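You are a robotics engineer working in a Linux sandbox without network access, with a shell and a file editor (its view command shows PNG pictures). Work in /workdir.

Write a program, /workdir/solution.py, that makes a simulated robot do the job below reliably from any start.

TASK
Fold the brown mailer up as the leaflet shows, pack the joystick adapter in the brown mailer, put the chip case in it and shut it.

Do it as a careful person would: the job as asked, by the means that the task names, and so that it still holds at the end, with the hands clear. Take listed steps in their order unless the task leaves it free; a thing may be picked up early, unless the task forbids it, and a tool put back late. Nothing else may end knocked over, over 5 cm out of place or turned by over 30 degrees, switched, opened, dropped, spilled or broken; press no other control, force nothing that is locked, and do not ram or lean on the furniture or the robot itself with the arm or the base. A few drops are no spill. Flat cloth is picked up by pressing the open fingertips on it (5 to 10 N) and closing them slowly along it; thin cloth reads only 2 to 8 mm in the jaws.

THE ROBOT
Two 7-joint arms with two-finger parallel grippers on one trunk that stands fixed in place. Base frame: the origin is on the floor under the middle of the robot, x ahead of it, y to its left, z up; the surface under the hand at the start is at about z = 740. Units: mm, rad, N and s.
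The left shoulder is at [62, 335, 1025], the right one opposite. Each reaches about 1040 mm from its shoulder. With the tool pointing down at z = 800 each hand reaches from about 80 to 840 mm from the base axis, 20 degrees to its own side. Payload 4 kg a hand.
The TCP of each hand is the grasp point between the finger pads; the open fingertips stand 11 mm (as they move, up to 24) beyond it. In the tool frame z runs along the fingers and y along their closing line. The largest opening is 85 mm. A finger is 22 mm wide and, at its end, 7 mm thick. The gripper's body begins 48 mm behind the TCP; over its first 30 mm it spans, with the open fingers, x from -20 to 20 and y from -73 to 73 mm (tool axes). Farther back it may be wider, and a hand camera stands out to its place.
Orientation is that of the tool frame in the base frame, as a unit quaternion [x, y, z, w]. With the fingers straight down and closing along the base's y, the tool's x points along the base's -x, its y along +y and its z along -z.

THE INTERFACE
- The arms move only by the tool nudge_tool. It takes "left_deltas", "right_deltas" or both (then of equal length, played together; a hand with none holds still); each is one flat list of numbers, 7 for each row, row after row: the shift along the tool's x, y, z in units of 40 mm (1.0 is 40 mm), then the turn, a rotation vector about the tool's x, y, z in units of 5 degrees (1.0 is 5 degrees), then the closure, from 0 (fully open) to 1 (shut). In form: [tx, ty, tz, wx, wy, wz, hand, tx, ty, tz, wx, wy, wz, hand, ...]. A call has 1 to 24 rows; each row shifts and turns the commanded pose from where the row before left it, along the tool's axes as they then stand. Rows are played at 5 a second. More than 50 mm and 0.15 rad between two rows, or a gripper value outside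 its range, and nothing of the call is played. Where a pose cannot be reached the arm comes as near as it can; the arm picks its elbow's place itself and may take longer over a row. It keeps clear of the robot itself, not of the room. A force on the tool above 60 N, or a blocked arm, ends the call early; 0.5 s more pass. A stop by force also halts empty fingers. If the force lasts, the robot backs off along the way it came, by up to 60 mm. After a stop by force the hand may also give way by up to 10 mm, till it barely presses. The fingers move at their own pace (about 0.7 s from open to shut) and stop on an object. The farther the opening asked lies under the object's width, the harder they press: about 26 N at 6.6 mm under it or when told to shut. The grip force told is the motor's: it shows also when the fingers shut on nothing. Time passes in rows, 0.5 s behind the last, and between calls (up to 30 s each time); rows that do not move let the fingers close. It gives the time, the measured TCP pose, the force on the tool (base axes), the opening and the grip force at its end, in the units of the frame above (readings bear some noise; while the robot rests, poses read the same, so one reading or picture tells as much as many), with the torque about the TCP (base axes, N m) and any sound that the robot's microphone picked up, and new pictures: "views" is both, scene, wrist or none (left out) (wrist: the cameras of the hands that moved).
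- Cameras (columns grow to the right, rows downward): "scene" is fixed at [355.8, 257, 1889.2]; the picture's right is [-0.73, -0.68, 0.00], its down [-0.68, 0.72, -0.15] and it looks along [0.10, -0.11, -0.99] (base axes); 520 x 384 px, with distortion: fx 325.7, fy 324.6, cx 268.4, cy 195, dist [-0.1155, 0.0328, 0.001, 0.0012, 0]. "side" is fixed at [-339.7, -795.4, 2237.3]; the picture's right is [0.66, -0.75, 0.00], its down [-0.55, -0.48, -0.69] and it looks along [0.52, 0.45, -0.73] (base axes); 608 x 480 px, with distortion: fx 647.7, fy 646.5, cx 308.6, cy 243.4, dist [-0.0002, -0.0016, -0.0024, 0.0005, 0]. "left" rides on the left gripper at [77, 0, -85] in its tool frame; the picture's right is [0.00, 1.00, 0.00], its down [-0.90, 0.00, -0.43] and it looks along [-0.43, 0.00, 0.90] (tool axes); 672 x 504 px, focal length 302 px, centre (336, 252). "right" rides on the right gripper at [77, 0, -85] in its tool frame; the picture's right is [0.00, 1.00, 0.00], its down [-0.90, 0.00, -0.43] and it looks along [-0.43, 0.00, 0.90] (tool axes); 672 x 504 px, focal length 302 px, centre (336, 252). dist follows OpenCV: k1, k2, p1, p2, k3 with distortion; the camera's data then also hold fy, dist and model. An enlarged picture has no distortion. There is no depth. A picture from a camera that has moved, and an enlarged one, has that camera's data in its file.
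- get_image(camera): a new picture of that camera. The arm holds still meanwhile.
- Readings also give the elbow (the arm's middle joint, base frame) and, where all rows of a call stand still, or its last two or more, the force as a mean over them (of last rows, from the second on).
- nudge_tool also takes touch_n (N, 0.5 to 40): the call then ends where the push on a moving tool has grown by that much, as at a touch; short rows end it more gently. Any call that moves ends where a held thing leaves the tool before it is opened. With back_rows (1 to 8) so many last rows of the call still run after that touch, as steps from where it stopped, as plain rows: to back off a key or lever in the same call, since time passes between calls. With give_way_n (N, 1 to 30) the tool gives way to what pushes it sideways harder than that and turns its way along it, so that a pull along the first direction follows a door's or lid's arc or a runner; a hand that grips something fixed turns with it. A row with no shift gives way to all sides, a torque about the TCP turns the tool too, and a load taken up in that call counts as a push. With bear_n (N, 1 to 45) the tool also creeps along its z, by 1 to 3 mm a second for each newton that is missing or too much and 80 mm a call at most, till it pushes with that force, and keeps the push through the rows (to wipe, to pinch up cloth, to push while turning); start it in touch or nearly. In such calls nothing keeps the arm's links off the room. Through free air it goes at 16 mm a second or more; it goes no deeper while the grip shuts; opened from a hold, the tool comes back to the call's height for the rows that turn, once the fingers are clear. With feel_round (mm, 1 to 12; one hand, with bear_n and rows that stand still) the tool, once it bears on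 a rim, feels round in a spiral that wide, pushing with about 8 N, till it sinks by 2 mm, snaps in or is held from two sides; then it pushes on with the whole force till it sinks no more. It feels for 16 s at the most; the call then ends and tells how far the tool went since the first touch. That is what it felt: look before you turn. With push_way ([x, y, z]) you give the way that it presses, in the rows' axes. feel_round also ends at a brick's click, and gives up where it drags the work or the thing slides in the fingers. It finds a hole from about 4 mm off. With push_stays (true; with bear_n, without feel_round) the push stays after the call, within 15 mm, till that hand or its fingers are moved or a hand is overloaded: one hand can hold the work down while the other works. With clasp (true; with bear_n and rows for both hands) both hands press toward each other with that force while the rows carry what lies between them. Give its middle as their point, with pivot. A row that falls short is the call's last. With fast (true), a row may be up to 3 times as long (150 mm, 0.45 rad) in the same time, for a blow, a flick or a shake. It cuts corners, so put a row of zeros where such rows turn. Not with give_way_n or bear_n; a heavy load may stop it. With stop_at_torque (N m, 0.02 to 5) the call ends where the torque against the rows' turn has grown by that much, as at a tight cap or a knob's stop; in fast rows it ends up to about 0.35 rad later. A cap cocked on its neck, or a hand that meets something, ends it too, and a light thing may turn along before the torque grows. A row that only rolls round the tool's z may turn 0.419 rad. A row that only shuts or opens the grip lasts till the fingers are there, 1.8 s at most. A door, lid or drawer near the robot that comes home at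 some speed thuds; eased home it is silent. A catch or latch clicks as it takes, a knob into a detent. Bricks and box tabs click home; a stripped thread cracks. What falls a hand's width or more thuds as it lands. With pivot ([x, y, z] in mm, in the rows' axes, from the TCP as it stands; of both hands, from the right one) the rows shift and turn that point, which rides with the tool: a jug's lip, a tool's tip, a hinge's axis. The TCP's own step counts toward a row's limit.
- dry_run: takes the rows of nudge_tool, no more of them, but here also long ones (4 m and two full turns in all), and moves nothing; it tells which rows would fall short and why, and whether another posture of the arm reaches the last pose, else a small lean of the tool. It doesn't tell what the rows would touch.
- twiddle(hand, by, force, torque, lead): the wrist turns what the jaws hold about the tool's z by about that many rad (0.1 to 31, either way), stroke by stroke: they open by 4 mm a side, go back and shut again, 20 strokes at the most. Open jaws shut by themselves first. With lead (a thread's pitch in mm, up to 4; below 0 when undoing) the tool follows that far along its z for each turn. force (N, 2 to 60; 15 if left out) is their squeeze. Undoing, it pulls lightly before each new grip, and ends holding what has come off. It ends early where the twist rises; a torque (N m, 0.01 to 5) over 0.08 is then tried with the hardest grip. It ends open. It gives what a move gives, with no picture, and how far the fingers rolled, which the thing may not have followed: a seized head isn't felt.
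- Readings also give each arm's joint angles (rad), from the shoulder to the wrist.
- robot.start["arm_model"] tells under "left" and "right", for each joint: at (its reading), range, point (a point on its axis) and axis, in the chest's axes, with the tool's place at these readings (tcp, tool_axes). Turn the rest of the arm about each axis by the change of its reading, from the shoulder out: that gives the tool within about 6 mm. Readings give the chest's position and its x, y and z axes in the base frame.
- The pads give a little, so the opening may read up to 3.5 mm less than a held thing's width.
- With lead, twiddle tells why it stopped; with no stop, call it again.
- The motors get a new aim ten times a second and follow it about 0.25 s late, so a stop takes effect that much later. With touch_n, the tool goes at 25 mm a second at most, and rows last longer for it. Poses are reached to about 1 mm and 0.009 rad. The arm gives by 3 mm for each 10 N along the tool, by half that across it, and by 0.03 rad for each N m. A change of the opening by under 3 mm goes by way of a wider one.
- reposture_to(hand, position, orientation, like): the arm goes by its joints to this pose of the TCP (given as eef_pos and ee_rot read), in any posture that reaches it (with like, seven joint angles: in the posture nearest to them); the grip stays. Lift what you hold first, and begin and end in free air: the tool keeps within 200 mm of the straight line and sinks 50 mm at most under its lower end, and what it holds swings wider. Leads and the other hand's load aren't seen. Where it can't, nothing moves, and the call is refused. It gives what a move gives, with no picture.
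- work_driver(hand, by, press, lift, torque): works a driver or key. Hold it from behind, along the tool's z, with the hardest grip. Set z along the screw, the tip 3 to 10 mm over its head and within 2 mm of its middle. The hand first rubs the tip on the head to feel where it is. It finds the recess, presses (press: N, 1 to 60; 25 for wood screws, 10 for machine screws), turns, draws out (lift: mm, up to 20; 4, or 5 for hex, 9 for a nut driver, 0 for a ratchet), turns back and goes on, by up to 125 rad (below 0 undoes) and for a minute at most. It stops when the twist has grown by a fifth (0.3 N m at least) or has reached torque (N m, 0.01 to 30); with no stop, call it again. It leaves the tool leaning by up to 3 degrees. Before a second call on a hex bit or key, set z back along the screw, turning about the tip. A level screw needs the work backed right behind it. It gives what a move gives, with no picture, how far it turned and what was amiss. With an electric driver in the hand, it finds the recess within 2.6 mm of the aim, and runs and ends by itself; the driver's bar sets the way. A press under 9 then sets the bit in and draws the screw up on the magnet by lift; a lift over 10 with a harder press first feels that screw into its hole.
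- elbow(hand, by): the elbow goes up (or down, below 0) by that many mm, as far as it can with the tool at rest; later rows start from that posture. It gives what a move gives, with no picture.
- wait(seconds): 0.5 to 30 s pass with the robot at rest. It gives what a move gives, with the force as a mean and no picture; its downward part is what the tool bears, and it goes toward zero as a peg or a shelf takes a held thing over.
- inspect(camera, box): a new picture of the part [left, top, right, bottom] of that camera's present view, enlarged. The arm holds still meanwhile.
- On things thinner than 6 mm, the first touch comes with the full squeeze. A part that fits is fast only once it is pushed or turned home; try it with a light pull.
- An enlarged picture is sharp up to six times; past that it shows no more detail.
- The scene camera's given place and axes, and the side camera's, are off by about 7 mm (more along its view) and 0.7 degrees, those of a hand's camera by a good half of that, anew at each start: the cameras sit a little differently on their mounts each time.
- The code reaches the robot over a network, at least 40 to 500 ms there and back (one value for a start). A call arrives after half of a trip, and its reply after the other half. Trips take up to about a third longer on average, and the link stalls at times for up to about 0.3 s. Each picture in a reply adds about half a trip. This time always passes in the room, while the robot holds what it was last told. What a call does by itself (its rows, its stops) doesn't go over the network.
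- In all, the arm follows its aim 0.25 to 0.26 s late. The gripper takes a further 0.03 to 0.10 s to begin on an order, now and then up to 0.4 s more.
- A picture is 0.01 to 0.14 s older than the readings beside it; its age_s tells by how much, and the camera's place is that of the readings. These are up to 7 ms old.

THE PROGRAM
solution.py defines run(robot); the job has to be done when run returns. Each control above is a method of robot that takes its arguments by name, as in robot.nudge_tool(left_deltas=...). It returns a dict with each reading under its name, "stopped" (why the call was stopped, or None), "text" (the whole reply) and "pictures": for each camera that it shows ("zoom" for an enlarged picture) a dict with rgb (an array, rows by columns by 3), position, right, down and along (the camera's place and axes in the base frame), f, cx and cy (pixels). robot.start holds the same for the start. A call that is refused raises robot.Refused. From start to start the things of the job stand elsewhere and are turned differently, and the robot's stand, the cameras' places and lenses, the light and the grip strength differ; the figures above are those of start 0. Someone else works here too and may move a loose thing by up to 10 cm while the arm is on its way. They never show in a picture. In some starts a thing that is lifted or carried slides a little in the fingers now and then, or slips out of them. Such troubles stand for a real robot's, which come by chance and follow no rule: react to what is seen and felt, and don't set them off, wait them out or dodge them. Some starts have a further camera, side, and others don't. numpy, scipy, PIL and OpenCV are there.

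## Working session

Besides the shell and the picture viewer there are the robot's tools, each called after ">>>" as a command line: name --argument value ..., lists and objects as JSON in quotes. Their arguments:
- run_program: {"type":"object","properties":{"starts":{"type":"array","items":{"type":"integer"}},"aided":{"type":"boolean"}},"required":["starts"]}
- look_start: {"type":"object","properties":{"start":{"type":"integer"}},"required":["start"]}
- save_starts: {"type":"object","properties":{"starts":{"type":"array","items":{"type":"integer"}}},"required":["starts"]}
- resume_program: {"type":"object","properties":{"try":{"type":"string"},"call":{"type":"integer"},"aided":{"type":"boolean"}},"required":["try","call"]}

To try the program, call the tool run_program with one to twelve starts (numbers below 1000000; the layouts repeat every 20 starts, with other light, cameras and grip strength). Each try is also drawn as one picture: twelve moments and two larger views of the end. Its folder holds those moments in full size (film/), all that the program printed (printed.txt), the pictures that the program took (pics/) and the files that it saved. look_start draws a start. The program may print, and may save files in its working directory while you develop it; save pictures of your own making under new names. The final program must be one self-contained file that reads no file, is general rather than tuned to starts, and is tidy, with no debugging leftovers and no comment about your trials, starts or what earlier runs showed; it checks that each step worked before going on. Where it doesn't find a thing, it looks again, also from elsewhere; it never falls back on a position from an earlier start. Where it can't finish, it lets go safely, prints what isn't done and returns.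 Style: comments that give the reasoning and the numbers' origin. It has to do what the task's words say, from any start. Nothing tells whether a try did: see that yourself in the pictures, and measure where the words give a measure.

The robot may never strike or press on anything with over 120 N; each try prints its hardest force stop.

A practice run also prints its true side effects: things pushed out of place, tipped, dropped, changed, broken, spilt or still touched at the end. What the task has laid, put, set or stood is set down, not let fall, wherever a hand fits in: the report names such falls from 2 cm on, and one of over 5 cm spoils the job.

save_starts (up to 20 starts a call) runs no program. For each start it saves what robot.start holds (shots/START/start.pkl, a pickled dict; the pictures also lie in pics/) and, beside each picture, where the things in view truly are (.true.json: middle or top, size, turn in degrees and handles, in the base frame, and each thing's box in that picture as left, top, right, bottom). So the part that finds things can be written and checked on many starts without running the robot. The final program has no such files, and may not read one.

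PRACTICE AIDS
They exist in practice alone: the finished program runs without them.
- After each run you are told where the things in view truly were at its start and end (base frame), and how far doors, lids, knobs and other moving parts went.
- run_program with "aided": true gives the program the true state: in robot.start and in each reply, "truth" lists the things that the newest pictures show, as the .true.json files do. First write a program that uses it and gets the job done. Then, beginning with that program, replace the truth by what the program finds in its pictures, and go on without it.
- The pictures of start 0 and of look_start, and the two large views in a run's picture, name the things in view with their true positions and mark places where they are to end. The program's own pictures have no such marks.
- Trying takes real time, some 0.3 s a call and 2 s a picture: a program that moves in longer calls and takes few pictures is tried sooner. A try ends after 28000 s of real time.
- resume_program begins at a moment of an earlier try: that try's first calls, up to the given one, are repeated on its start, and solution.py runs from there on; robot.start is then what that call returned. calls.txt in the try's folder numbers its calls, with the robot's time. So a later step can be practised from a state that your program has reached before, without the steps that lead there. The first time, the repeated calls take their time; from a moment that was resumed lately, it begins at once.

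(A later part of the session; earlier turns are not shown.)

```bash
cd /workdir && cat src/10_motion.py src/12_model.py
```

```text
"""Folds the brown mailer as its leaflet shows, packs two things in it and shuts it.

Folded card springs back, so every crease is folded well past its angle and then rests
where it belongs. One hand folds while the other holds the mailer. Between the steps a
model of the mailer is fitted to its outline in the hand cameras, which gives its place
and shows whether the fold took. Lengths are in mm, angles in degrees, forces in N.
"""
import re
from contextlib import suppress
from itertools import chain

import cv2
import numpy as np
from scipy.optimize import least_squares
from scipy.spatial.transform import Rotation

HANDS = ('left', 'right')
HAND_OF = {1: 'left', -1: 'right'}             # by the side of the robot, as the sign of y
SHOULDER = {'left': np.array([62.0, 335.0]), 'right': np.array([62.0, -335.0])}
TABLE = 740.0          # height of the table top in the base frame
OPEN = 85.0            # largest opening of the jaws
EASY_ROLL = {'left': -35.0, 'right': 35.0}     # camera bearing with the last joint in mid range
UP = np.array([0.0, 0.0, 1.0])
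GIVE = 0.4             # mm that a stretched arm gives for each newton


class Setback(Exception):
    """A try went wrong; the hands withdraw, and the step is tried anew."""


class Trouble(Exception):
    """A step did not work and cannot be made good."""


def vec(*parts):
    return np.array(parts, float)


def sin(deg):
    return np.sin(np.radians(deg))


def cos(deg):
    return np.cos(np.radians(deg))


def wrap(deg):
    return (deg + 180) % 360 - 180


def turn(axis, deg):
    axis = np.asarray(axis, float)
    return Rotation.from_rotvec(axis / np.linalg.norm(axis) * np.radians(deg)).as_matrix()


def attitude(camera, toward=0.0, lean=0.0):
    """Tool axes: fingers down, the hand camera at the bearing `camera`, then the
    wrist leant by `lean` degrees to the bearing `toward`."""
    x = vec(cos(camera), sin(camera), 0)
    upright = np.column_stack([x, np.cross(-UP, x), -UP])
    return turn((-sin(toward), cos(toward), 0), lean) @ upright


def tip_reach(width):
    """How far the fingertips stand beyond the TCP: they swing on links of 57.5 mm,
    from 11 mm when open to 24 mm when shut."""
    return np.sqrt(57.5 ** 2 - (width / 2 - 5.7) ** 2) - 33.2


# ---------------------------------------------------------------- moving
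class Frame:
    """A place on the table and a bearing; z counts from the table top."""

    def __init__(self, x, y, yaw):
        self.x, self.y, self.yaw = float(x), float(y), float(yaw)
        self.origin = vec(x, y, TABLE)
        self.axes = turn(UP, yaw)

    def out(self, point):
        return self.origin + np.asarray(point, float) @ self.axes.T

    def into(self, point):
        return (np.asarray(point, float) - self.origin) @ self.axes

    def near(self, other, distance, angle=360):
        return np.hypot(self.x - other.x, self.y - other.y) < distance and abs(wrap(self.yaw - other.yaw)) < angle

    def pose(self, tip, axes, width, pad=0, rows=None):
        """The hand with the point between its fingertips at `tip`, or with `pad` +-1
        the end of the pad on that side of the tool's y."""
        axes = self.axes @ axes
        return Pose(self.out(tip) - axes[:, 1] * pad * width / 2, axes, width, rows)


ROOM = Frame(0, 0, 0)


class Pose:
    """A hand's pose in the base frame, and in how many rows to get there."""

    def __init__(self, tip, axes, width, rows=None):
        self.tip, self.axes, self.width, self.rows = tip, axes, float(width), rows

    @property
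    def tcp(self):
        return self.tip - self.axes[:, 2] * tip_reach(self.width)

    def shifted(self, by=(0, 0, 0), width=None, rows=None):
        return Pose(self.tip + by, self.axes, self.width if width is None else width, rows)

    def pressing(self, force, rows=None):
        """The aim that makes the hand press with `force` on something at this pose."""
        return self.shifted(GIVE * force, rows=rows)


class Arms:
    """Plays paths of poses as rows, and keeps track of what each hand was last told."""

    def __init__(self, robot):
        self.robot = robot
        self.reply = robot.start
        self.aim = {}
        self.clicks = 0
        for hand in HANDS:
            width = robot.start[hand + '_width']
            self.resync(hand, OPEN if width > 82 else width)

    def pose(self, hand):
        """The measured pose."""
        axes = Rotation.from_quat(self.reply[hand + '_ee_rot']).as_matrix()
        width = float(np.clip(self.reply[hand + '_width'], 0, OPEN))
        return Pose(self.reply[hand + '_eef_pos'] + axes[:, 2] * tip_reach(width), axes, width)

    def force(self, hand):
        return np.array(self.reply.get(hand + '_mean force', self.reply[hand + '_ft_force']), float)

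    def resync(self, hand, width):
        """Rows count from the commanded pose: the measured one plus what the arm gives."""
        now, force = self.pose(hand), self.force(hand)
        aim = Pose(now.tcp + now.axes[:, 2] * tip_reach(width), now.axes, width)
        self.aim[hand] = aim.pressing(-force) if self.loaded(hand) else aim

    def loaded(self, hand):
        return np.linalg.norm(self.force(hand)) > 2.5      # the readings' noise is about 0.6 N

    def camera_bearing(self, hand):
        """The bearing of the hand camera, unwound by the wrist's last joint."""
        now = self.pose(hand)
        forearm = now.tcp - now.axes[:, 2] * 310 - self.reply[hand + '_elbow']
        joint = np.degrees(self.reply[hand + '_joint angles'][6]) * (1 if hand == 'right' else -1)
        guess = np.degrees(np.arctan2(forearm[1], forearm[0])) + joint
        return guess + wrap(self.split(now.axes)[0] - guess)

    @staticmethod
    def split(axes):
        """The inverse of attitude()."""
        back = -axes[:, 2]
        toward = np.degrees(np.arctan2(back[1], back[0]))
        lean = np.degrees(np.arccos(np.clip(back[2], -1, 1)))
        x = turn((-sin(toward), cos(toward), 0), -lean) @ axes[:, 0]
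        return np.degrees(np.arctan2(x[1], x[0])), toward, lean

    def rows(self, hand, path, step):
        """Cuts a path into rows within the limits of 50 mm and 0.15 rad."""
        poses = [self.aim[hand]]
        for goal in path:
            last = poses[-1]
            twist = Rotation.from_matrix(last.axes.T @ goal.axes).as_rotvec()
            reach = np.linalg.norm(goal.tcp - last.tcp)
            count = max(reach / 46, np.linalg.norm(twist) / 0.145, goal.rows or reach / step, 1)
            count = int(np.ceil(count - 1e-6))
            # Small changes of the opening go by way of a wider one, so they are made at once.
            steady = abs(goal.width - last.width) / count >= 3.5
            for share in np.arange(1, count + 1) / count:
                poses.append(Pose(last.tip + (goal.tip - last.tip) * share,
                                  last.axes @ Rotation.from_rotvec(twist * share).as_matrix(),
                                  last.width + (goal.width - last.width) * share if steady else goal.width, 1))
        return poses

    def cut(self, paths, step=40):
        """The hands' rows, from their present aims on and equal in number, and that number."""
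        poses = {hand: self.rows(hand, path, step) for hand, path in paths.items()}
        length = max(map(len, poses.values()))
        return {hand: row + row[-1:] * (length - len(row)) for hand, row in poses.items()}, length - 1

    @staticmethod
    def deltas(poses):
        flat = []
        for a, b in zip(poses, poses[1:]):
            flat += list(a.axes.T @ (b.tcp - a.tcp) / 40)
            flat += list(np.degrees(Rotation.from_matrix(a.axes.T @ b.axes).as_rotvec()) / 5)
            flat.append(np.clip(1 - b.width / OPEN, 0, 1))
        return [float(x) for x in flat]

    def move(self, paths, step=40, carrying=False, **options):
        """Plays the hands' paths together, 24 rows to a call. Returns False where a wanted
        touch ended them early, or with `carrying` the loss of the load."""
        poses, count = self.cut(paths, step)
        for first in range(0, count, 24):
            self.reply = self.robot.nudge_tool(
                **{hand + '_deltas': self.deltas(row[first:first + 25]) for hand, row in poses.items()}, **options)
            self.clicks += str(self.reply.get('heard', '')).count('click')
            stopped = self.reply['stopped'] or ''
            told = re.search(r'row (\d+)', stopped)
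            last = min(first + (int(told.group(1)) if told else 24), count)
            for hand, row in poses.items():
                self.settle(hand, row[last], bool(stopped) or 'bear_n' in options)
            if 'left the tool' in stopped and not carrying:
                # Card that merely touched both fingers has come free. The stop slackens the other hand too.
                for hand in set(HANDS) - set(poses):
                    aim = self.aim[hand]
                    self.resync(hand, aim.width)
                    self.move({hand: [aim.shifted(rows=2)]})
                return self.move({hand: row[last:] for hand, row in poses.items()}, **options)
            if stopped:
                if 'left the tool' in stopped or 'touch_n' in options:
                    return False
                raise Setback(stopped)
        return True

    def travel(self, paths):
        """Plays paths through free air. Rolls and leans carry the elbow outward, and a wall
        bounds the table on the left; so that arm goes in stages, and its elbow is swung in
        whenever it comes out as far as the shoulder."""
        poses, count = self.cut(paths)
        done = 0
        while done < count:
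            room = SHOULDER['left'][1] - self.reply['left_elbow'][1]
            stage = max(2, int(room / 50) + 2) if 'left' in paths else count      # the elbow drifts up to 50 mm a row
            self.move({hand: row[done + 1:done + 1 + stage] for hand, row in poses.items()})
            done += stage
            if 'left' in paths and self.reply['left_elbow'][1] > SHOULDER['left'][1] - 15:
                self.set_elbow('left', 110)

    def go(self, hand, goal, height):
        self.travel({hand: self.transit(hand, goal, height)})

    def withdraw(self, hand):
        """Lets go of card, though not of a thicker load, and backs out along the fingers and up."""
        now = self.pose(hand)
        width = 30 if self.aim[hand].width < 9 and 1.5 < now.width < 13 else self.aim[hand].width
        self.resync(hand, self.aim[hand].width)
        back = now.shifted(-90 * now.axes[:, 2], width)
        if now.tip[2] < TABLE + 240:
            self.move({hand: [now.shifted(width=width, rows=1), now.shifted(width=width, rows=2), back,
                              back.shifted(max(TABLE + 240 - back.tip[2], 0) * UP)]})

    def settle(self, hand, aim, unsure):
        """Under load the aim is what was ordered. A free hand counts on from where it
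        really is, which also cancels the millimetre or two by which it misses."""
        if unsure or not self.loaded(hand):
            self.resync(hand, aim.width)
        else:
            self.aim[hand] = aim.shifted()

    def press(self, hand, force):
        """Lowers the aim of a hand that touches something till it bears down with `force`."""
        for _ in range(3):
            missing = force - self.force(hand)[2]
            if abs(missing) < 0.15 * force:
                return
            self.move({hand: [self.aim[hand].pressing(-missing * UP, rows=2)]})

    def wait(self, seconds):
        self.reply = self.robot.wait(seconds=seconds)

    def set_elbow(self, hand, inward=0.0):
        """Swings the elbow, with the tool at rest in free air, to `inward` mm inside the
        upright plane through shoulder and wrist."""
        model = self.robot.start['arm_model'][hand]
        side = 1 if hand == 'left' else -1

        def reach(angles):
            axes, shift, joints = np.eye(3), np.zeros(3), []
            for point, axis, angle, at in zip(model['point'], model['axis'], angles, model['at']):
                joints.append(axes @ point + shift)
                step = turn(axis, np.degrees(angle - at))
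                axes, shift = axes @ step, shift + axes @ (point - step @ point)
            shoulder, elbow, wrist = joints[1], joints[3], joints[5]
            across = np.cross(wrist - shoulder, UP) * side
            return axes @ model['tcp'] + shift, axes, (elbow - shoulder) @ across / np.linalg.norm(across)

        now = np.array(self.reply[hand + '_joint angles'])
        tcp, axes, offset = reach(now)
        if abs(offset - inward) < 30:
            return

        def error(angles):
            other = reach(angles)
            return np.r_[other[0] - tcp, 300 * Rotation.from_matrix(axes.T @ other[1]).as_rotvec(),
                         0.2 * (other[2] - inward)]

        low, high = np.array(model['range']).T
        like = least_squares(error, np.clip(now, low + 0.11, high - 0.11), bounds=(low + 0.1, high - 0.1)).x
        aim = self.aim[hand]
        try:
            self.reply = self.robot.reposture_to(
                hand=hand, position=aim.tcp.tolist(), like=like.tolist(),
                orientation=Rotation.from_matrix(aim.axes).as_quat().tolist())
        except self.robot.Refused:
            return
        self.settle(hand, aim, False)

    def transit(self, hand, goal, height, bearing=None):
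        """A path up to `height`, across and down to `goal`, rolling the wrist the way
        that keeps its last joint off its stops."""
        start = self.aim[hand]
        camera, toward, lean = self.split(goal.axes)
        camera = EASY_ROLL[hand] + wrap(camera - EASY_ROLL[hand]) if bearing is None else bearing
        camera0, toward0, lean0 = self.split(start.axes)
        camera0 += 360 * round((self.camera_bearing(hand) - camera0) / 360)
        tilt0, tilt1 = lean0 * vec(cos(toward0), sin(toward0)), lean * vec(cos(toward), sin(toward))
        top0 = vec(*start.tip[:2], max(TABLE + height, start.tip[2]))
        top1 = vec(*goal.tip[:2], max(TABLE + height, goal.tip[2]))
        path = [Pose(top0, start.axes, start.width)] if top0[2] > start.tip[2] + 1 else []
        count = int(max(np.linalg.norm(top1 - top0) / 42, 1,
                        np.hypot(camera - camera0, np.linalg.norm(tilt1 - tilt0)) / 7.8) + 0.999)
        for share in np.arange(1, count + 1) / count:
            tilt = tilt0 + (tilt1 - tilt0) * share
            axes = attitude(camera0 + (camera - camera0) * share,
                            np.degrees(np.arctan2(tilt[1], tilt[0])), np.linalg.norm(tilt))
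            path.append(Pose(top0 + (top1 - top0) * share, axes, goal.width, 1))
        if top1[2] > goal.tip[2] + 1:
            path.append(goal)
        return path


# ---------------------------------------------------------------- the mailer
# Its frame: u along the length, v toward the lid, from the middle of the floor.
# Sizes are those of the die-cut blank; hinges lie in the middle of the 3 mm card.
CARD = 3.0
WALL_V = 56.5          # front and back hinges
WALL = 60.0            # height of the front wall
EAR_U = 90.0           # hinges of the ears
WING_U = 82.0          # hinges of the lid's wings
LID_V = 117.5          # hinge of the lid
LID = 109.5            # from there to the hinge of the tuck flap
LID_END = 282.0        # far edge of the tuck flap


def cut_panels():
    """Each panel's parent, its hinge as the nearest point to the middle, and its corners.
    Names with a side (+-1 for +-u) and an end (+1 back, -1 front) are tuples."""
    def whole(half, mirror):
        return np.vstack([half, np.multiply(half[::-1], mirror)])

    panels = {
        'floor': (None, None, whole([(93.3, -WALL_V), (93.3, WALL_V)], (-1, 1))),
        'front': ('floor', (0, -WALL_V), whole([(EAR_U, -WALL_V), (EAR_U, -WALL_V - WALL)], (-1, 1))),
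        'back': ('floor', (0, WALL_V), whole([(EAR_U, WALL_V), (EAR_U, LID_V)], (-1, 1))),
        'lid': ('back', (0, LID_V), whole([(WING_U, LID_V), (WING_U, LID_V + LID)], (-1, 1))),
        'tuck': ('lid', (0, LID_V + LID), whole([(77, LID_V + LID), (77, 265), (71, 276), (60, LID_END)], (-1, 1)))}
    for side in (1, -1):
        for end, wall in ((1, 'back'), (-1, 'front')):
            panels['ear', side, end] = (wall, (side * EAR_U, 0), np.multiply(
                [(EAR_U, 59.5), (141.8, 59.5), (141.8, 100), (115, 114), (EAR_U, 114.5)], (side, end)))
        for name, parent, corners in (
                ('outer', 'floor', whole([(93.3, 57.5), (154.5, 57.5)], (1, -1))),
                ('top', ('outer', side), whole([(154.5, 54), (161, 54)], (1, -1))),
                ('inner', ('top', side), whole([(161, 53.7), (219.7, 51)], (1, -1))),
                ('wing', 'lid', [(WING_U, 118.5), (95, 123.5), (105, 130), (115, 139.5), (125, 152.5), (133.5, 167),
                                 (133.5, 203), (WING_U, 220.5)])):
            panels[name, side] = (parent, (side * corners[0][0], 0), np.multiply(corners, (side, 1)))
    return panels


PANELS = cut_panels()
OUTLINE = np.vstack([corners for _, _, corners in PANELS.values()])


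def rim(corners, step=6):
    """Points round a panel on both faces of the card, and the edge's direction at each."""
    points, ways = [], []
    for start, stop in zip(corners, np.roll(corners, -1, 0)):
        length = np.linalg.norm(stop - start)
        for share in np.linspace(0, 1, int(length / step) + 2):
            points.append([(*(start + (stop - start) * share), face) for face in (0, CARD)])
            ways.append((*((stop - start) / length), 0))
    return np.array(points), np.array(ways)


RIMS = {name: rim(corners) for name, (_, _, corners) in PANELS.items()}


class Mailer(Frame):
    """Where the mailer lies, and by how many degrees each panel is folded up from flat."""

    def __init__(self, x, y, yaw, folds=()):
        super().__init__(x, y, yaw)
        self.folds = {**dict.fromkeys(list(PANELS)[1:], 0.0), **dict(folds)}

    def folded(self, folds):
        return Mailer(self.x, self.y, self.yaw, {**self.folds, **folds})

    def at(self, place):
        return Mailer(place.x, place.y, place.yaw, self.folds)

    def loose(self):
        """The hinges whose angle is free to vary: on or above a raised long wall, and not caught in a side wall."""
        raised = [wall for wall in ('front', 'back') if self.folds[wall]]
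        for name in self.folds:
            if PANELS[name][0] in raised:
                raised.append(name)
        caught = [('ear', side, end) for side in (1, -1) for end in (1, -1) if self.folds['outer', side] > 75]
        return [name for name in raised if name not in caught + ['front'] * bool(caught)]

    def placings(self):
        """For each panel, the turn and the shift that take it from the flat blank to the base frame."""
        placings = {'floor': (self.axes, self.origin)}
        for name, angle in self.folds.items():
            parent, hinge, _ = PANELS[name]
            axes, shift = placings[parent]
            fold, hinge = turn((hinge[1], -hinge[0], 0), angle), vec(*hinge, CARD / 2)
            placings[name] = axes @ fold, shift + axes @ (hinge - fold @ hinge)
        return placings

    def rims(self):
        return [(RIMS[name][0] @ axes.T + shift, RIMS[name][1] @ axes.T)
                for name, (axes, shift) in self.placings().items()]
```

```bash
cd /workdir && cat src/15_vision.py
```

```text
# ---------------------------------------------------------------- seeing
def gripper_lumps(pose):
    """The corners of a few convex lumps that enclose a hand, in the base frame."""
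    half, tip = pose.width / 2, tip_reach(pose.width)

    def block(x, y, z):
        return [(a, b, c) for a in x for b in y for c in z]

    lumps = [block((-20, 20), (-41, 41), (-100, -50)), block((-56, 100), (-50, 50), (-330, -79))]
    for side in (1, -1):
        knuckle = block((-15, 15), (side * (half - 2), side * (half + 35)), (tip - 58, tip - 36))
        lumps.append(knuckle + block((-13, 13), (side * (half - 2), side * (half + 16)), (tip + 2,)))
        lumps.append(knuckle + block((-21, 21), (side * 6, side * 73), (-94, -58)))
    return [pose.tcp + np.array(lump) @ pose.axes.T for lump in lumps]


class Picture:
    """A camera's picture with its colours told apart. `red` and `yellow` are the logs of
    R/G and G/B, less those of the grey table, so that light and colour cast drop out."""

    def __init__(self, camera, data, grippers, mount, edge):
        self.camera = camera
        self.given = np.array(data['position'], float), np.array([data[k] for k in ('right', 'down', 'along')], float)
        self.mounted(mount)
        self.focus, self.centre = vec(data['f'], data.get('fy', data['f'])), vec(data['cx'], data['cy']) - 0.5
        self.lens = data.get('dist', np.zeros(5))
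        rgb = cv2.GaussianBlur(np.asarray(data['rgb'], np.float32), (0, 0), 0.8) + 4
        self.size = rgb.shape[:2]
        self.shown = np.ones(self.size, bool)
        for hand, pose in grippers.items():
            lumps = gripper_lumps(pose)
            if hand == camera:
                del lumps[1]           # the camera itself sits in this one
            self.shown &= ~self.cover(lumps)
        ratios = -np.diff(np.log(rgb), axis=2)
        greyish = self.shown & (rgb.max(2) < 254) & (rgb.min(2) > 50) & (abs(ratios - (0.02, 0.06)).max(2) < 0.13)
        white = np.median(ratios[greyish], 0) if greyish.any() else vec(0.02, 0.06)
        self.red, self.yellow = np.moveaxis(ratios - white, 2, 0).astype(np.float32)
        self.light = rgb.mean(2) / (np.median(rgb.mean(2)[greyish]) if greyish.any() else 150)
        # Card reads (0.17, 0.25), and deeper in shade; the adapter (0.07, 0.19); the floor is yellower still.
        warmth = self.red + self.yellow
        self.card = self.shown & (abs(warmth - 0.48) < 0.23) & (abs(self.red - 0.75 * self.yellow + 0.01) < 0.05)
        self.plain = self.shown & (warmth < 0.22)
        # Dark card and the floor look much alike, so only card over the table is certain.
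        self.surely_card = self.card & self.over_table(edge)
        self.brown = rgb[..., 0] - rgb[..., 2] * np.exp(white.sum())      # grows evenly with a pixel's share of card
        self.table = self.shown & (np.hypot(self.red, self.yellow) < 0.11) & (self.light > 0.45)

    def mounted(self, mount):
        """Corrects the given place by a shift (mm) and a turn (degrees) in the camera's own axes."""
        position, axes = self.given
        self.position = position + mount[:3] @ axes
        self.axes = Rotation.from_rotvec(np.radians(mount[3:])).as_matrix() @ axes

    def over_table(self, edge):
        """The pixels whose rays meet the table's plane behind its near edge."""
        pixels = np.stack(np.indices(self.size)[::-1], -1)
        rays = ((pixels - self.centre) / self.focus) @ self.axes[:2] + self.axes[2]
        return (rays[..., 2] < 0) & (rays[..., 0] * (self.position[2] - TABLE) > rays[..., 2] * (self.position[0] - edge))

    def project(self, points):
        """Pixels (column, row); not a number for what is behind the camera or far out of view."""
        x, y, depth = np.moveaxis((points - self.position) @ self.axes.T, -1, 0)
        depth = np.where(depth > 0.15 * np.hypot(x, y), depth, np.nan)
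        x, y = x / depth, y / depth
        k1, k2, p1, p2, _ = self.lens
        r2 = x * x + y * y
        radial = 1 + k1 * r2 + k2 * r2 * r2
        return self.centre + self.focus * np.stack([x * radial + 2 * p1 * x * y + p2 * (r2 + 2 * x * x),
                                                    y * radial + 2 * p2 * x * y + p1 * (r2 + 2 * y * y)], -1)

    def cover(self, lumps):
        """The pixels that these convex lumps fill."""
        mask = np.zeros(self.size, np.uint8)
        for lump in lumps:
            pixels = self.project(lump.reshape(-1, 3))
            pixels = np.clip(pixels[np.isfinite(pixels[:, 0])], -9000, 9000)
            if len(pixels) > 2:
                cv2.fillConvexPoly(mask, cv2.convexHull(np.round(pixels * 4).astype(np.int32)), 1, shift=2)
        return mask > 0

    @staticmethod
    def sample(layer, pixels):
        """A layer's values at a table of pixels; 0 outside the picture."""
        pixels = np.nan_to_num(pixels, nan=-9).astype(np.float32)
        return cv2.remap(layer.astype(np.float32), pixels, None, cv2.INTER_LINEAR)

    def from_above(self, layer, height=0.0):
        """A layer as a map of the table (rows GRID_X, columns GRID_Y), true for things at `height`."""
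        return self.sample(layer, self.project(GRID + (TABLE + height) * UP))

    def outline(self, box, reach):
        """Pairs the points on the outline that `box` would show with the nearest step from
        card to background, up to `reach` pixels across that outline. Returns which points
        found one, the outward directions, the steps' pixels, and how many could have found one."""
        rims = box.rims()
        points, ways = (np.concatenate(part) for part in zip(*rims))
        model = self.cover([lump for lump, _ in rims])
        faces = self.project(points)
        along = self.project(points[:, 0] + ways) - faces[:, 0]
        normal = along[:, ::-1] * (1, -1) / np.linalg.norm(along, axis=1, keepdims=True)
        index, outward, pixel = [], [], []
        for way in (normal, -normal):
            face = (((faces[:, 1] - faces[:, 0]) * way).sum(1) > 0).astype(int)
            spot = faces[np.arange(len(face)), face]
            probe = spot[:, None] + way[:, None] * vec(-4, 2, 5)[:, None]
            inside, shown = self.sample(model, probe) > 0.5, self.sample(self.shown, probe) > 0.9
            keep = np.flatnonzero(inside[:, 0] & ~inside[:, 1:].any(1) & shown.all(1))
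            index.append(2 * keep + face[keep])
            outward.append(way[keep])
            pixel.append(spot[keep])
        index, outward, pixel = map(np.concatenate, (index, outward, pixel))
        if not len(index):
            return index, outward, pixel, 0
        steps = np.arange(-reach - 4, reach + 5)
        probe = pixel[:, None] + outward[:, None] * steps[:, None]
        card, plain = self.sample(self.card, probe) > 0.5, self.sample(self.plain, probe) > 0.5
        brown = self.sample(self.brown, probe)
        falls = card[:, :-8] & card[:, 1:-7] & plain[:, 8:]
        middle = (brown[:, 2:-6] + brown[:, 7:-1]) / 2
        before, after = brown[:, 4:-4] - middle, brown[:, 5:-3] - middle
        falls &= (before >= 0) & (after < 0)
        offsets = np.where(falls, steps[4:-4] + before / np.maximum(before - after, 1e-6), np.inf)
        offset = offsets[np.arange(len(index)), abs(offsets).argmin(1)]
        found = np.isfinite(offset)
        telling = found | plain[:, -1] | (self.sample(self.surely_card, probe)[:, -1] > 0.5)
        return index[found], outward[found], pixel[found] + outward[found] * offset[found, None], telling.sum()

    def mismatch(self, box):
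        """How many pixels near the mailer contradict this shape of it."""
        model = self.cover([lump for lump, _ in box.rims()])
        return np.count_nonzero(model & self.plain) + np.count_nonzero(self.surely_card & ~model)


GRID_STEP = 2.5
GRID_X, GRID_Y = np.arange(100, 1000, GRID_STEP), np.arange(-750, 750, GRID_STEP)
GRID = np.stack(np.meshgrid(GRID_X, GRID_Y, [0.0], indexing='ij'), -1)[:, :, 0]
HAND_MOUNT = vec(4, 4, 10, 0.4, 0.4, 0.4)      # how far a hand camera may sit off its given place; a fixed one twice that


def fit_mailer(pictures, box, hinges=(), mounts=None, reaches=(24, 24, 12, 6, 3, 3)):
    """Fits the mailer's place, the folds named in `hinges`, and with `mounts` the cameras'
    mounts too, to its outline in the pictures. Returns the mailer and the share of the
    outline that lies where it should."""
    cameras = sorted({picture.camera for picture in pictures}) if mounts is not None else []
    start = np.r_[box.x, box.y, box.yaw, [box.folds[name] for name in hinges], np.zeros(6 * len(cameras))]
    spread = np.r_[30, 30, 10, [10] * len(hinges), np.outer([1 if c in HANDS else 2 for c in cameras], HAND_MOUNT).ravel()]

    def shape(state):
        for camera, mount in zip(cameras, state[3 + len(hinges):].reshape(-1, 6)):
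            mounts[camera] = mount
            for picture in pictures:
                if picture.camera == camera:
                    picture.mounted(mount)
        return Mailer(*state[:3], {**box.folds, **dict(zip(hinges, state[3:]))})

    def misses(state, pairs):
        points = np.concatenate([lump for lump, _ in shape(state).rims()]).reshape(-1, 3)
        return np.concatenate([((picture.project(points[index]) - pixel) * outward).sum(1)
                               for picture, (index, outward, pixel, _) in zip(pictures, pairs)])

    state = start.copy()
    for reach in reaches:
        now = shape(state)
        pairs = [picture.outline(now, reach) for picture in pictures]
        miss = misses(state, pairs)
        slopes = np.column_stack([(misses(state + 0.01 * step, pairs) - miss) * 100 for step in np.diag(spread)])
        change = np.zeros(len(state))
        for scale in np.geomspace(reach, max(reach / 6, 0.7), 5):
            # Neighbouring points err alike, so each counts as if it were good to 2 pixels only.
            weight = 0.25 / (1 + ((miss + slopes @ change) / scale) ** 2) ** 2
            change = -np.linalg.solve(slopes.T @ (slopes * weight[:, None]) + np.eye(len(state)),
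                                      slopes.T @ (weight * miss) + (state - start) / spread)
        state += change * spread
    good = np.count_nonzero(abs(misses(state, pairs)) < 2)
    return shape(state), good / max(sum(pair[3] for pair in pairs), 40)


def search_mailer(pictures, box, span, turning):
    """The places within `span` mm and `turning` degrees of `box` at which its panels cover
    the most card and the least background, best first."""
    rims = [lump[:, 1] for lump, _ in box.rims()]
    points = box.into(np.vstack([0.85 * lump[::5] + 0.15 * lump.mean(0) for lump in rims]))
    evidence = [cv2.blur(picture.surely_card - picture.plain.astype(np.float32), (5, 5)) for picture in pictures]

    def scores(places):
        c, s = cos(places[:, 2:]), sin(places[:, 2:])
        spots = np.stack([places[:, :1] + c * points[:, 0] - s * points[:, 1],
                          places[:, 1:2] + s * points[:, 0] + c * points[:, 1], TABLE + points[:, 2] + 0 * c], -1)
        return sum(picture.sample(layer, picture.project(spots)).sum(1) for picture, layer in zip(pictures, evidence))

    def lattice(*ranges):
        return np.stack(np.meshgrid(*ranges), -1).reshape(-1, 3)

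    shifts, step = np.arange(-span, span + 1, 25), vec(25, 25, 12)
    places = vec(box.x, box.y, box.yaw) + lattice(shifts, shifts, np.arange(-turning, turning + 1, 12))
    places = places[np.argsort(-np.concatenate([scores(part) for part in np.array_split(places, 20)]))[:12]]
    for _ in range(3):
        step /= 2
        around = places[:, None] + step * lattice(*[(-1, 0, 1)] * 3)
        places = around[np.arange(len(places)), scores(around.reshape(-1, 3)).reshape(len(places), -1).argmax(1)]
    found = []
    for place in places[np.argsort(-scores(places))]:
        if not any(other.near(Frame(*place), 25, 10) for other in found):
            found.append(Mailer(*place, box.folds))
    return found[:3]


def find_edge(pictures):
    """The x of the table's near edge, which runs across the robot's front: table begins
    there, after floor or the dark stand. None if too little of it is in view."""
    votes = 0
    for picture in pictures:
        table = picture.from_above(picture.table) > 0.5
        other = picture.from_above(picture.shown & ~picture.table & ((picture.yellow > 0.2) | (picture.light < 0.45))) > 0.5
        begins = other[:-16] & other[6:-10] & table[10:-6] & table[16:]
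        votes = votes + begins[:, abs(GRID_Y) < 500].sum(1) * (2 if picture.camera in HANDS else 1)
    votes = np.convolve(votes, (1, 2, 3, 2, 1), 'same') / 9 * GRID_STEP
    return GRID_X[votes.argmax() + 8] if votes.max() > 200 else None


def find_item(pictures, item, edge, tolerance=12):
    """The place of the patch that has the item's colour and comes nearest to its size, with
    the bearing of its short side; None if none is within `tolerance`. A map made for half
    the item's height shows its top and its foot equally far off, so the middle is true."""
    best = None
    for picture in pictures:
        patch = picture.from_above(picture.shown & item.colour(picture.red, picture.yellow), item.height / 2) > 0.5
        patch = (patch & (GRID_X > edge - 30)[:, None]).astype(np.uint8)
        _, labels, stats, _ = cv2.connectedComponentsWithStats(patch)
        patch &= stats[labels, cv2.CC_STAT_AREA] > 8
        # The label parts the colour; closing the gap makes one patch of it.
        closed = cv2.morphologyEx(patch, cv2.MORPH_CLOSE, cv2.getStructuringElement(cv2.MORPH_ELLIPSE, (19, 19)))
        for contour in cv2.findContours(closed, cv2.RETR_EXTERNAL, cv2.CHAIN_APPROX_NONE)[0]:
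            corners = cv2.boxPoints(cv2.minAreaRect(contour))[:, ::-1] * GRID_STEP + (GRID_X[0], GRID_Y[0])
            short, long = sorted((corners[1] - corners[0], corners[2] - corners[1]), key=np.linalg.norm)
            sizes = vec(np.linalg.norm(short), np.linalg.norm(long)) + GRID_STEP
            middle = corners.mean(0)
            slant = (middle - picture.position[:2]) / (picture.position[2] - TABLE)
            flanks = item.height * abs(np.array([short, long]) @ slant) / sizes
            error = abs(sizes - flanks - (item.width, item.length)).max()
            if error < tolerance:
                best, tolerance = Frame(*middle, np.degrees(np.arctan2(short[1], short[0]))), error
    return best


def find_room(pictures, side, edge):
    """A spot to put a thing aside: on bare table, near its edge, and beyond the 290 mm
    that the blank sweeps round the work place."""
    taken = np.any([picture.from_above(picture.shown & (np.hypot(picture.red, picture.yellow) > 0.25)) > 0.5
                    for picture in pictures], 0) & (GRID_X > edge + 15)[:, None]
    room = cv2.distanceTransform((~taken).astype(np.uint8), cv2.DIST_L2, 5) * GRID_STEP
    x, y = GRID[..., 0], side * GRID[..., 1]
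    cost = np.hypot(x - max(edge + 55, 340), y - 365) + 3 * np.maximum(70 - room, 0)
    cost[(x < max(edge + 50, 320)) | (y < 350)] = np.inf
    return Frame(*GRID.reshape(-1, 3)[cost.argmin(), :2], -90)


def mismatch(pictures, box):
    return sum(picture.mismatch(box) for picture in pictures)


def find_mailer(pictures, box, unsure=(), span=0):
    """The mailer, sought at `box` and then up to `span` mm round it; None if its outline
    is not there. The hinges in `unsure` may stand at any angle."""
    def refine(guess):
        fit, share = fit_mailer(pictures, guess, guess.loose())
        for name in 2 * list(unsure):
            angle = min(range(-30, 136, 15), key=lambda a: mismatch(pictures, fit.folded({name: a})))
            if mismatch(pictures, fit.folded({name: angle})) < mismatch(pictures, fit) - 300:      # more than blurred edges account for
                guess = guess.at(fit).folded({name: angle})
                fit, share = fit_mailer(pictures, guess, guess.loose())
        return fit, share

    fits = [refine(box)]
    if fits[0][1] < 0.7 and span:
        fits += [refine(guess) for guess in search_mailer(pictures, box, span, 48)]
    best, share = min(fits, key=lambda fit: mismatch(pictures, fit[0]))
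    return best if share > 0.55 else None


class Eyes:
    """Takes pictures, and knows how the cameras really sit on their mounts."""

    # x, y and camera bearing of the left hand; the right one mirrors it. Together they see the whole table.
    LOOKOUTS = ((500, 190, 40), (520, 180, -110), (600, 230, -35))

    def __init__(self, arms):
        self.arms, self.mounts = arms, {}
        self.edge = None       # the x of the table's near edge

    def picture(self, camera, data=None):
        data = data or self.arms.robot.get_image(camera=camera)['pictures'][camera]
        grippers = {hand: self.arms.pose(hand) for hand in HANDS}
        return Picture(camera, data, grippers, self.mounts.get(camera, np.zeros(6)), self.edge or 0)

    def pictures(self, *cameras):
        return [self.picture(camera) for camera in cameras]

    def look_around(self, sides=(1, -1)):
        """Pictures from one lookout after another, high over everything on the table."""
        hands = [HAND_OF[side] for side in sides]
        for x, y, camera in self.LOOKOUTS:
            self.arms.travel({hand: self.arms.transit(hand, ROOM.pose((x, side * y, 320), attitude(side * camera), OPEN), 300)
                              for side, hand in zip(sides, hands)})
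            yield self.pictures(*hands, 'scene')

    def find_blank(self, pictures, near=None):
        """The flat blank, `near` a place or anywhere on the table. Its known outline also corrects the cameras' mounts."""
        def guesses():
            if near:
                yield Mailer(near.x, near.y, near.yaw)
                yield from search_mailer(pictures, near, 125, 48)
            yield from search_mailer(pictures, Mailer(550, 50, 0), 350, 180)

        for guess in guesses():
            mounts = {}
            box, share = fit_mailer(pictures, guess, mounts=mounts)
            if share > 0.7:
                self.mounts.update(mounts)
                return box
        return None
```

```bash
cd /workdir && cat src/20_blank.py src/35_sides.py
```

```text
# ---------------------------------------------------------------- the flat blank
NOOK = (141.5, 57.5)   # the inside corner between an ear and a side wall
WORK_YAW = -180.0      # lid to the right: there both hands can lean as far as the long walls need


def work_place(edge):
    """Where the long walls are folded: the nooks on the table, the rest short of the leaflet."""
    return Frame(np.clip(450, edge + 170, edge + 200), -10, WORK_YAW)


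def farthest(edge, yaw):
    """How far ahead the blank may lie: the leaflet stands at the back of the table, 440 mm behind its edge."""
    return edge + 425 - (OUTLINE @ (cos(yaw), -sin(yaw))).max()


def peg(box, nook, roll, clear=0.3, height=-2.0):
    """The outer finger of the open jaws standing in one of the four nooks, its pad on the
    ear's edge and its side on the side wall's. A lean of 4 degrees keeps the other
    finger off the card. It is aimed under the table top, or it might pass over the card."""
    axes = attitude(90 * roll, 90 - 90 * nook[0], 4)
    return box.pose((*(nook * (NOOK + vec(0, 11) + clear)), height), axes, OPEN, np.sign(axes[0, 1]) * nook[0])


def pegs_fit(box, nook, edge):
    """Whether the left hand can stand on the table in this nook and the right one opposite."""
    left, right = (box.out((*(side * nook * (121, 69)), 0))[:2] for side in (1, -1))
    spans = [np.linalg.norm(spot - SHOULDER[hand]) for hand, spot in zip(HANDS, (left, right))]
    nearest = box.x - abs((box.axes @ (*(nook * (145, 69)), 0))[0])
    return (left[1] - right[1] > 25 and nearest > max(edge + 15, 235)
            and 270 < min(spans) and max(spans) < 700)


def slide_route(box, nook, edge):
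    """Places of the blank for as long as this hold lasts: straight to the middle of the
    table, then round, the way that does not swing the lid over the robot."""
    goal, yaw = work_place(edge), wrap(box.yaw + 90) - 90
    route = [Frame(box.x, box.y, yaw)]
    for angle in np.linspace(yaw, goal.yaw, int(abs(yaw - goal.yaw) / 5) + 2):
        places = [Frame(x, goal.y, angle) for x in np.arange(farthest(edge, angle), edge + 65, -5)]
        places = [place for place in places if pegs_fit(place, nook, edge)]
        if not places or not pegs_fit(box, nook, edge):
            break
        route.append(min(places, key=lambda place: abs(place.x - goal.x)))
    return route


def best_nook(box, edge):
    """The route that gets the blank farthest round, and the left hand's nook for it."""
    goal = work_place(edge)
    routes = [(slide_route(box, vec(u, v), edge), vec(u, v)) for u in (-1, 1) for v in (-1, 1)]
    route, nook = min(routes, key=lambda r: (len(r[0]) < 2, abs(r[0][-1].yaw - goal.yaw), abs(r[0][-1].x - goal.x)))
    if len(route) < 2:
        raise Trouble('the blank lies out of reach')
    return route, nook


def slide_blank(arms, eyes, box):
    """Cages the blank between two fingers in opposite nooks and carries it toward the
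    work place. Returns where it should be then."""
    route, nook = best_nook(box, eyes.edge)
    first, last = route[0], route[-1]
    middle = (first.yaw + last.yaw) / 2
    nooks = dict(zip(HANDS, (nook, -nook)))
    # Each wrist is rolled so that it passes its easiest angle halfway through the turn.
    roll = {hand: 1 if abs(wrap(middle + 90 - EASY_ROLL[hand])) < 90 else -1 for hand in HANDS}
    bearing = {hand: EASY_ROLL[hand] + wrap(middle + 90 * roll[hand] - EASY_ROLL[hand]) + first.yaw - middle
               for hand in HANDS}

    def pegs(place, *how, rows=None):
        return {hand: peg(place, nooks[hand], roll[hand], *how).shifted(rows=rows) for hand in HANDS}

    arms.travel({hand: arms.transit(hand, pose, 130, bearing[hand]) for hand, pose in pegs(first, 9, 90).items()})
    for hand in HANDS:
        arms.set_elbow(hand, 40)
    # Someone may have moved it meanwhile.
    seen = eyes.find_blank(eyes.pictures(*HANDS), box)
    if seen is None:
        raise Setback('the blank is not under the hands')
    if not seen.near(first, 30, 8):
        return seen
    first = Frame(seen.x, seen.y, first.yaw + wrap(seen.yaw - first.yaw))
    steps = [pegs(first, 9, 40), pegs(first, 9, 8), pegs(first, 9, rows=3), pegs(first, rows=3)]
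    for before, place in zip([first] + route[1:], route[1:] + [last]):
        steps.append(pegs(place, rows=int(np.hypot(place.x - before.x, place.y - before.y) / 20) + 1))
    steps += [pegs(last, 5, rows=2), pegs(last, 5, 40, rows=2), pegs(last, 5, 170)]
    arms.move({hand: [step[hand] for step in steps] for hand in HANDS})
    return box.at(last)


# ---------------------------------------------------------------- the long walls (step 2 of the leaflet)
OVERFOLD = 152.0       # a crease held for 12 s keeps six tenths of its fold, so this leaves a wall upright


def hold_floor(arms, hand, box, spot, axes, height, force=25):
    """A path that pins the blank with the shut fingertips. The aim lies under the card by
    what the arm gives at that force, so the hold lasts while the other hand works."""
    sag = abs(axes[2, 0]) * 11 + abs(axes[2, 1]) * 5     # the lowest corner of the leaning tips
    touch = box.pose((*spot, CARD + sag), axes, 0)
    above = touch.shifted(10 * UP)
    return arms.transit(hand, above, height) + [above, touch.shifted(rows=2), touch.pressing(-force * UP, rows=3)]


def panel_point(side, across, angle, radius, clear=0.0):
    """A point `clear` behind the outer face of the front (side -1) or back (+1) wall."""
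    off = CARD / 2 + clear
    return vec(across, side * (WALL_V + radius * cos(angle) + off * sin(angle)),
               CARD / 2 + radius * sin(angle) - off * cos(angle))


def kink_flap(arms, hand, box, side, across, hinge, length):
    """Gives a flat flap a lasting kink, so that a finger fits under its edge: the outer pad
    bears on the edge, and friction carries the edge up by 32 degrees, of which 10 stay.
    The crease resists with about 4.5 N. If the push is gone at the top, the pad has slipped."""
    axes, width = attitude(180, 90 * side, 7), 40
    pad, way = np.sign(axes[1, 1] * side), list(axes.T @ vec(0, -side, 0))

    def at(point, rows=None):
        return box.pose(point, axes, width, pad, rows)

    edge = vec(across, side * (hinge + length + 4), -1.5)
    for force in (13, 16, 19):
        arms.move({hand: [at(edge + 9 * UP), at(edge, 3), at(edge, 1)]})
        arms.move({hand: [at(edge, 12)]}, bear_n=force, push_way=way)
        first = box.into(arms.aim[hand].tip + arms.aim[hand].axes[:, 1] * pad * width / 2)
        arc = [at(first + length * vec(0, side * (cos(a) - 1), sin(a)), 1) for a in np.linspace(3.2, 32, 10)]
        arms.move({hand: arc + arc[-1:] * 2}, bear_n=force, push_way=way)
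        held = side * (arms.force(hand) @ box.axes[:, 1]) > 0.4 * force
        arms.move({hand: [at(edge + vec(0, side * 12, 33))]})
        if held:
            return
    raise Setback('the edge of the flap slips off the finger')


def wedge_under(box, side, across, reach, width):
    """A path that slides the leaning outer pad under a kinked edge at `reach`."""
    axes = attitude(180, 90 * side, 45)
    pad = np.sign(axes[1, 1] * side)
    return [box.pose((across, side * (reach + out), up), axes, width, pad, rows)
            for out, up, rows in ((12, 20, None), (12, 4.5, 2), (-8, 4.5, 3))]


def set_crease(arms, hand, box, side, goal):
    """Makes up for what the arm gives short of `goal`, and stays there while the crease sets."""
    normal = box.axes @ vec(0, side * sin(OVERFOLD), -cos(OVERFOLD))
    for _ in range(3):
        lag = normal * (normal @ (goal.tip - arms.pose(hand).tip))
        if np.linalg.norm(lag) < 1.2 or np.linalg.norm(arms.force(hand)) > 35:
            break
        aim = arms.aim[hand].shifted(1.3 * lag, rows=2)
        arms.move({hand: [aim, aim]})
    arms.wait(12)


def raise_lid(arms, box):
    """Swings back wall and lid up as one, by the lid's far end, so that they stay half raised."""
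    holder, hand = 'left', 'right'
    length, wedge = LID_END - WALL_V, wedge_under(box, 1, 0, LID_END, 60)
    if box.folds['back'] < 8:
        hover = box.pose((0, LID_END - 16, 30), attitude(180, 90, 7), 40)
        arms.move({holder: hold_floor(arms, holder, box, (0, 165), attitude(-90, -90, 30), 60),
                   hand: arms.transit(hand, hover, 60)})
        arms.press(holder, 28)
        kink_flap(arms, hand, box, 1, 0, LID_V + LID, LID_END - LID_V - LID)
        arms.move({holder: [arms.aim[holder].shifted(35 * UP)], hand: wedge[:1]})
    else:
        arms.go(hand, wedge[0], 260)
    # The holder leans well away, since the lid comes down toward it.
    arms.move({holder: hold_floor(arms, holder, box, (0, -35), attitude(-90, -90, 40), 25)})
    arms.press(holder, 28)
    pad = np.sign(attitude(180)[1, 1])
    path = [box.pose(panel_point(1, 0, a, length - np.interp(a, (0, 20), (12, 30))),
                     attitude(180, 90, np.interp(a, (50, 115), (45, 0))),
                     np.interp(a, (55, 75), (60, 35)), pad, 2 if a < 30 else None)
            for a in [4, 9] + list(range(15, 116, 10))]
    arms.move({hand: wedge[1:] + path[:4]})
    arms.move({hand: path[4:] + path[-1:]})
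    # Back with the panel till it rests, then off its end.
    arms.move({hand: path[-2:4:-1] + [box.pose(panel_point(1, 0, 45, length + 25), attitude(180, 90, 50), 35, pad)]})


def crease_back_wall(arms, box):
    hand = 'right'

    def at(angle, radius=45, lean=28, out=0):
        clear = 11 * abs(cos(angle + lean - 90))       # the tips' upper corner touches
        return box.pose(panel_point(1, 0, angle, radius, clear + out), attitude(90, 90, lean), 0)

    # The shut tips slide down the rising lid to the wall; the lean keeps the gripper's body off it.
    way = [(50, 195, 45), (60, 180, 45), (70, 150, 42), (80, 125, 36), (90, 100, 28), (100, 80, 22),
           (110, 60, 20), (125, 45, 20), (135, 45, 24), (140,), (145,), (149,), (OVERFOLD,), (OVERFOLD,)]
    arms.move({hand: [box.pose((0, 250, 170), attitude(135, 90, 45), 0), at(*way[0], out=25)]})
    arms.move({hand: [at(*step) for step in way]}, step=15)
    set_crease(arms, hand, box, 1, at(OVERFOLD))
    arms.move({hand: [at(a) for a in (145, 135, 120, 105, 90)] + [at(90, out=25)]}, step=15)
    arms.move({hand: [arms.aim[hand].shifted(box.axes @ vec(0, 30, 200))]})


def fold_front_wall(arms, box):
    holder, hand, across = 'right', 'left', -12        # beside the thumb notch
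    arms.go(hand, box.pose((across, -WALL_V - WALL - 10, 40), attitude(180, -90, 7), 40), 50)
    arms.set_elbow(hand, 120)
    # The holder leans along the box, out of the worker's way, and comes down clear of the lid.
    axes = attitude(-90, 0, 38)
    arms.go(holder, box.pose((5, -5, 30), axes, 0), 265)
    arms.move({holder: hold_floor(arms, holder, box, (5, 14), axes, 10)})
    arms.press(holder, 28)
    if box.folds['front'] < 8:
        kink_flap(arms, hand, box, -1, across, WALL_V, WALL)
    axes = attitude(180, -90, 45)
    path = [box.pose(panel_point(-1, across, a, 47), axes, np.interp(a, (45, 55), (40, 26)), np.sign(-axes[1, 1]))
            for a in list(range(20, 141, 10)) + [145, 149, OVERFOLD, OVERFOLD]]
    arms.move({hand: wedge_under(box, -1, across, WALL_V + WALL, 40) + path[:3]})
    arms.move({hand: path[3:]})
    set_crease(arms, hand, box, -1, path[-1])
    arms.move({hand: path[-3:5:-1] + [path[6].shifted(40 * UP - box.axes @ vec(0, 30, 0))]})
    arms.move({holder: [arms.aim[holder].shifted(box.axes @ vec(0, -25, 90))]})


# ---------------------------------------------------------------- the ends (steps 3 to 5)
# From here on the lid is toward the robot, which keeps the wrists off their stops. The
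# left hand works on the end at +u (side 1), the right hand on that at -u (side -1).
GRIP_U = 45.0          # where a hand pinches the front wall, on its own side


def end_place(edge, y):
    return Frame(np.clip(480, edge + 80, edge + 240), y, 90)


def outward(side, lean, swing=0):
    """Tool axes leaning out over one end of the box, with the camera away from the lid;
    `swing` turns the whole toward the front."""
    return attitude(-90 - side * swing, 90 - side * (90 + swing), lean)


def rest_pose(box, side):
    """Off the box's end and before its front, where the camera sees the feet of both walls."""
    return box.pose((side * 190, -70, 130), outward(side, 20), 0)


def high_pose(box, side):
    """Where the camera sees the lid from its side."""
    return box.pose((side * 180, 20, 250), outward(side, 20), OPEN)


def grip_pose(box, side, width, height=28, rows=None):
    """At the front wall, with the camera outward to leave room for the other hand."""
    return box.pose((side * GRIP_U, -WALL_V, height), attitude(90 - 90 * side), width, rows=rows)


def take_wall(arms, box, side):
    hand = HAND_OF[side]
    arms.go(hand, grip_pose(box, side, 34, 80), 110)
    arms.move({hand: [grip_pose(box, side, 34, rows=3), grip_pose(box, side, 34), grip_pose(box, side, 0),
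                      grip_pose(box, side, 0, rows=3)]})


def let_go(arms, box, side):
    """Off the front wall and out to the hand's own side."""
    arms.move({HAND_OF[side]: [grip_pose(box, side, 30, rows=1), grip_pose(box, side, 30, rows=2),
                               grip_pose(box, side, 30, 90), rest_pose(box, side)]})


def carry(arms, box, side, goal):
    """Drags the box over the table by its front wall. Returns whether that is still in the jaws."""
    turned = wrap(goal.yaw - box.yaw)
    count = int(max(abs(turned) / 6, np.hypot(goal.x - box.x, goal.y - box.y) / 20)) + 1
    places = [Frame(box.x + (goal.x - box.x) * s, box.y + (goal.y - box.y) * s, box.yaw + turned * s)
              for s in np.arange(1, count + 1) / count]
    path = [grip_pose(place, side, 0, 29) for place in places] + [grip_pose(goal, side, 0, rows=2)]
    return arms.move({HAND_OF[side]: path}, carrying=True) and pinches_card(arms, side)


def pinches_card(arms, side):
    return abs(arms.pose(HAND_OF[side]).width - CARD) < 1.8


def ear_pose(box, side, end, angle, out=0, up=0):
    """The shut tips behind the front (end -1) or back (+1) ear. At the back they lean far
    out to pass under the lid's wing, and push low, since nothing holds that wall upright."""
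    if end > 0:
        late = np.interp(angle, (60, 140), (0, 1))
        axes, height, radius = outward(side, 45 + 10 * late, 12 * late), 14 + 6 * late, 42 - 4 * late
    else:
        axes, height, radius = outward(side, 35), 30, 36
    along, normal = vec(side * cos(angle), -end * sin(angle), 0), vec(side * sin(angle), end * cos(angle), 0)
    tips = 11 * abs(normal @ axes[:, 0]) + 5 * abs(normal @ axes[:, 1])
    point = vec(side * EAR_U, end * WALL_V, height + up) + along * radius + normal * (CARD / 2 + tips + out)
    return box.pose(point, axes, 0)


def fold_ear(arms, box, side, end):
    """A quick fold keeps a little over half its angle; the back wall gives, so its ear needs more."""
    hand, fold = HAND_OF[side], 172 if end > 0 else 165
    start = ear_pose(box, side, end, -30, 20)
    path = [ear_pose(box, side, end, a) for a in list(range(-30, fold - 10, 12)) + [fold - 5, fold]]
    arms.go(hand, start.shifted(box.axes @ vec(side * 55, 0, 30)), 50)
    arms.move({hand: [start] + path + [path[-1].shifted(rows=4)]})
    arms.move({hand: path[-3:9:-2] + [ear_pose(box, side, end, 85, 10), ear_pose(box, side, end, 85, 75, 30)]})


def right_back_wall(arms, box, side, further=0):
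    """Folding its ears leaves the back wall leaning out; a push on the lid's wing stands it up."""
    def at(u, v, rows=None):
        return box.pose((side * u, v, 128), outward(side, 45), 0, rows=rows)

    arms.travel({HAND_OF[side]: [at(175, 0), at(175, 135)]})
    arms.move({HAND_OF[side]: [at(108, 135), at(108, 95), at(108, 68 - further, 4), at(108, 68 - further, 2),
                               at(108, 85), at(175, 85)]})


FOOT, TOP = vec(93.3, CARD / 2), vec(88, 62.5)       # a side wall's hinges, as (distance from the middle, height)


def end_pose(box, side, point, lean, width, finger=1, rows=None):
    """The end of the outer (finger 1) or inner (-1) pad, or the middle (0), at `point` of the box's long section."""
    axes = outward(side, lean)
    return box.pose((side * point[0], 0, point[1]), axes, width, finger * side * np.sign(axes[0, 1]), rows)


def behind(hinge, angle, radius):
    """The point on the outer face of a panel that stands at `angle` on `hinge`."""
    return hinge + radius * vec(cos(angle), sin(angle)) + CARD / 2 * vec(sin(angle), -cos(angle))


def raise_side(arms, box, side):
    """Raises one end of the blank against the ears and creases it over their top."""
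    hand, holder = HAND_OF[side], HAND_OF[-side]

    def at(*where, **how):
        return end_pose(box, side, *where, **how)

    # The holder tips the blank about its far end, so that a finger fits under the near one.
    far_end = 95 if box.folds['outer', -side] > 45 else 219
    grip = arms.aim[holder]
    tip, pivot = turn(box.axes[:, 1], -side * np.degrees(23 / (219 + far_end))), box.out((-side * far_end, 0, 0))
    arms.go(hand, at((236, 25), 45, 50), 50)
    arms.move({holder: [Pose(pivot + tip @ (grip.tip - pivot), tip @ grip.axes, 0, 3)]})
    arms.move({hand: [at((236, 8), 45, 50, rows=2), at((206, 8), 45, 50, rows=3),
                      at(behind(FOOT, 12, 106), 45, 50, rows=2)]})
    up = [at(behind(FOOT, a, 106), 45, np.interp(a, (50, 70), (50, 30))) for a in range(20, 91, 10)]
    over = [at(behind(TOP, a, 44), np.interp(a, (120, 200), (45, 25)), 30) for a in range(105, 201, 12)]
    arms.move({hand: up + over + over[-1:], holder: [grip.shifted(rows=3)]})
    arms.move({hand: over[-2:3:-1] + [at((75, 112), 45, 30), at((120, 118), 48, 30), at((160, 125), 48, 30)]})


def roll_side(arms, box, side):
    """Rolls the raised end down inside: the inner finger pushes, and the outer one follows to prop the outer wall."""
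    hand = HAND_OF[side]
    path = [end_pose(box, side, point, 48, 60, -1) for point in ((165, 100), (150, 92), (125, 98), (100, 102), (75, 100))]
    for angle, radius, height in ((140, 45, 48), (160, 45, 44), (180, 45, 40), (195, 44, 36), (210, 43, 33),
                                  (225, 41, 31), (238, 38, 31)):
        outer = vec(95.5, height)
        span = behind(TOP, angle, radius) - outer
        path.append(end_pose(box, side, outer, np.degrees(np.arctan2(span[1], -span[0])), np.linalg.norm(span), rows=2))
    arms.travel({hand: path[:1]})
    arms.move({hand: path[1:8]}, step=15)
    arms.move({hand: path[8:]})


def lock_side(arms, box, side):
    """Squeezes the double wall and drags its two tabs into their slots. Returns whether both clicked."""
    hand, before = HAND_OF[side], arms.clicks

    def hold(point, lean, width, rows):
        """Goes there in so many rows, and gives the fingers two more."""
        return [end_pose(box, side, point, lean, width, 0, count) for count in (rows, 2)]

    for attempt in range(3):
        arms.move({hand: hold((84, 32), -4, 25, 2)})
        arms.move({hand: hold((86, 33), -4, 0, 2)})
        # The tabs must ride up on the floor; where they jam, a lean takes the pad's friction off them.
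        if arms.pose(hand).width > 12:
            arms.move({hand: hold((88, 35), 12, 0, 4)})
        arms.move({hand: hold((90, 33), 0, 0, 3)})
        # An eased grip slides down the outer wall and drags the inner one along.
        eased = max(arms.pose(hand).width - 3 - attempt, 3.5)
        arms.move({hand: hold((90, 33), 0, eased, 1) + hold((90, 12), 0, eased, 8)})
        if arms.clicks >= before + 2:
            break
    arms.move({hand: hold((90, 24), 0, 30, 1) + [end_pose(box, side, (90, 95), 0, 30, 0, 3)]})
    return arms.clicks >= before + 2
```

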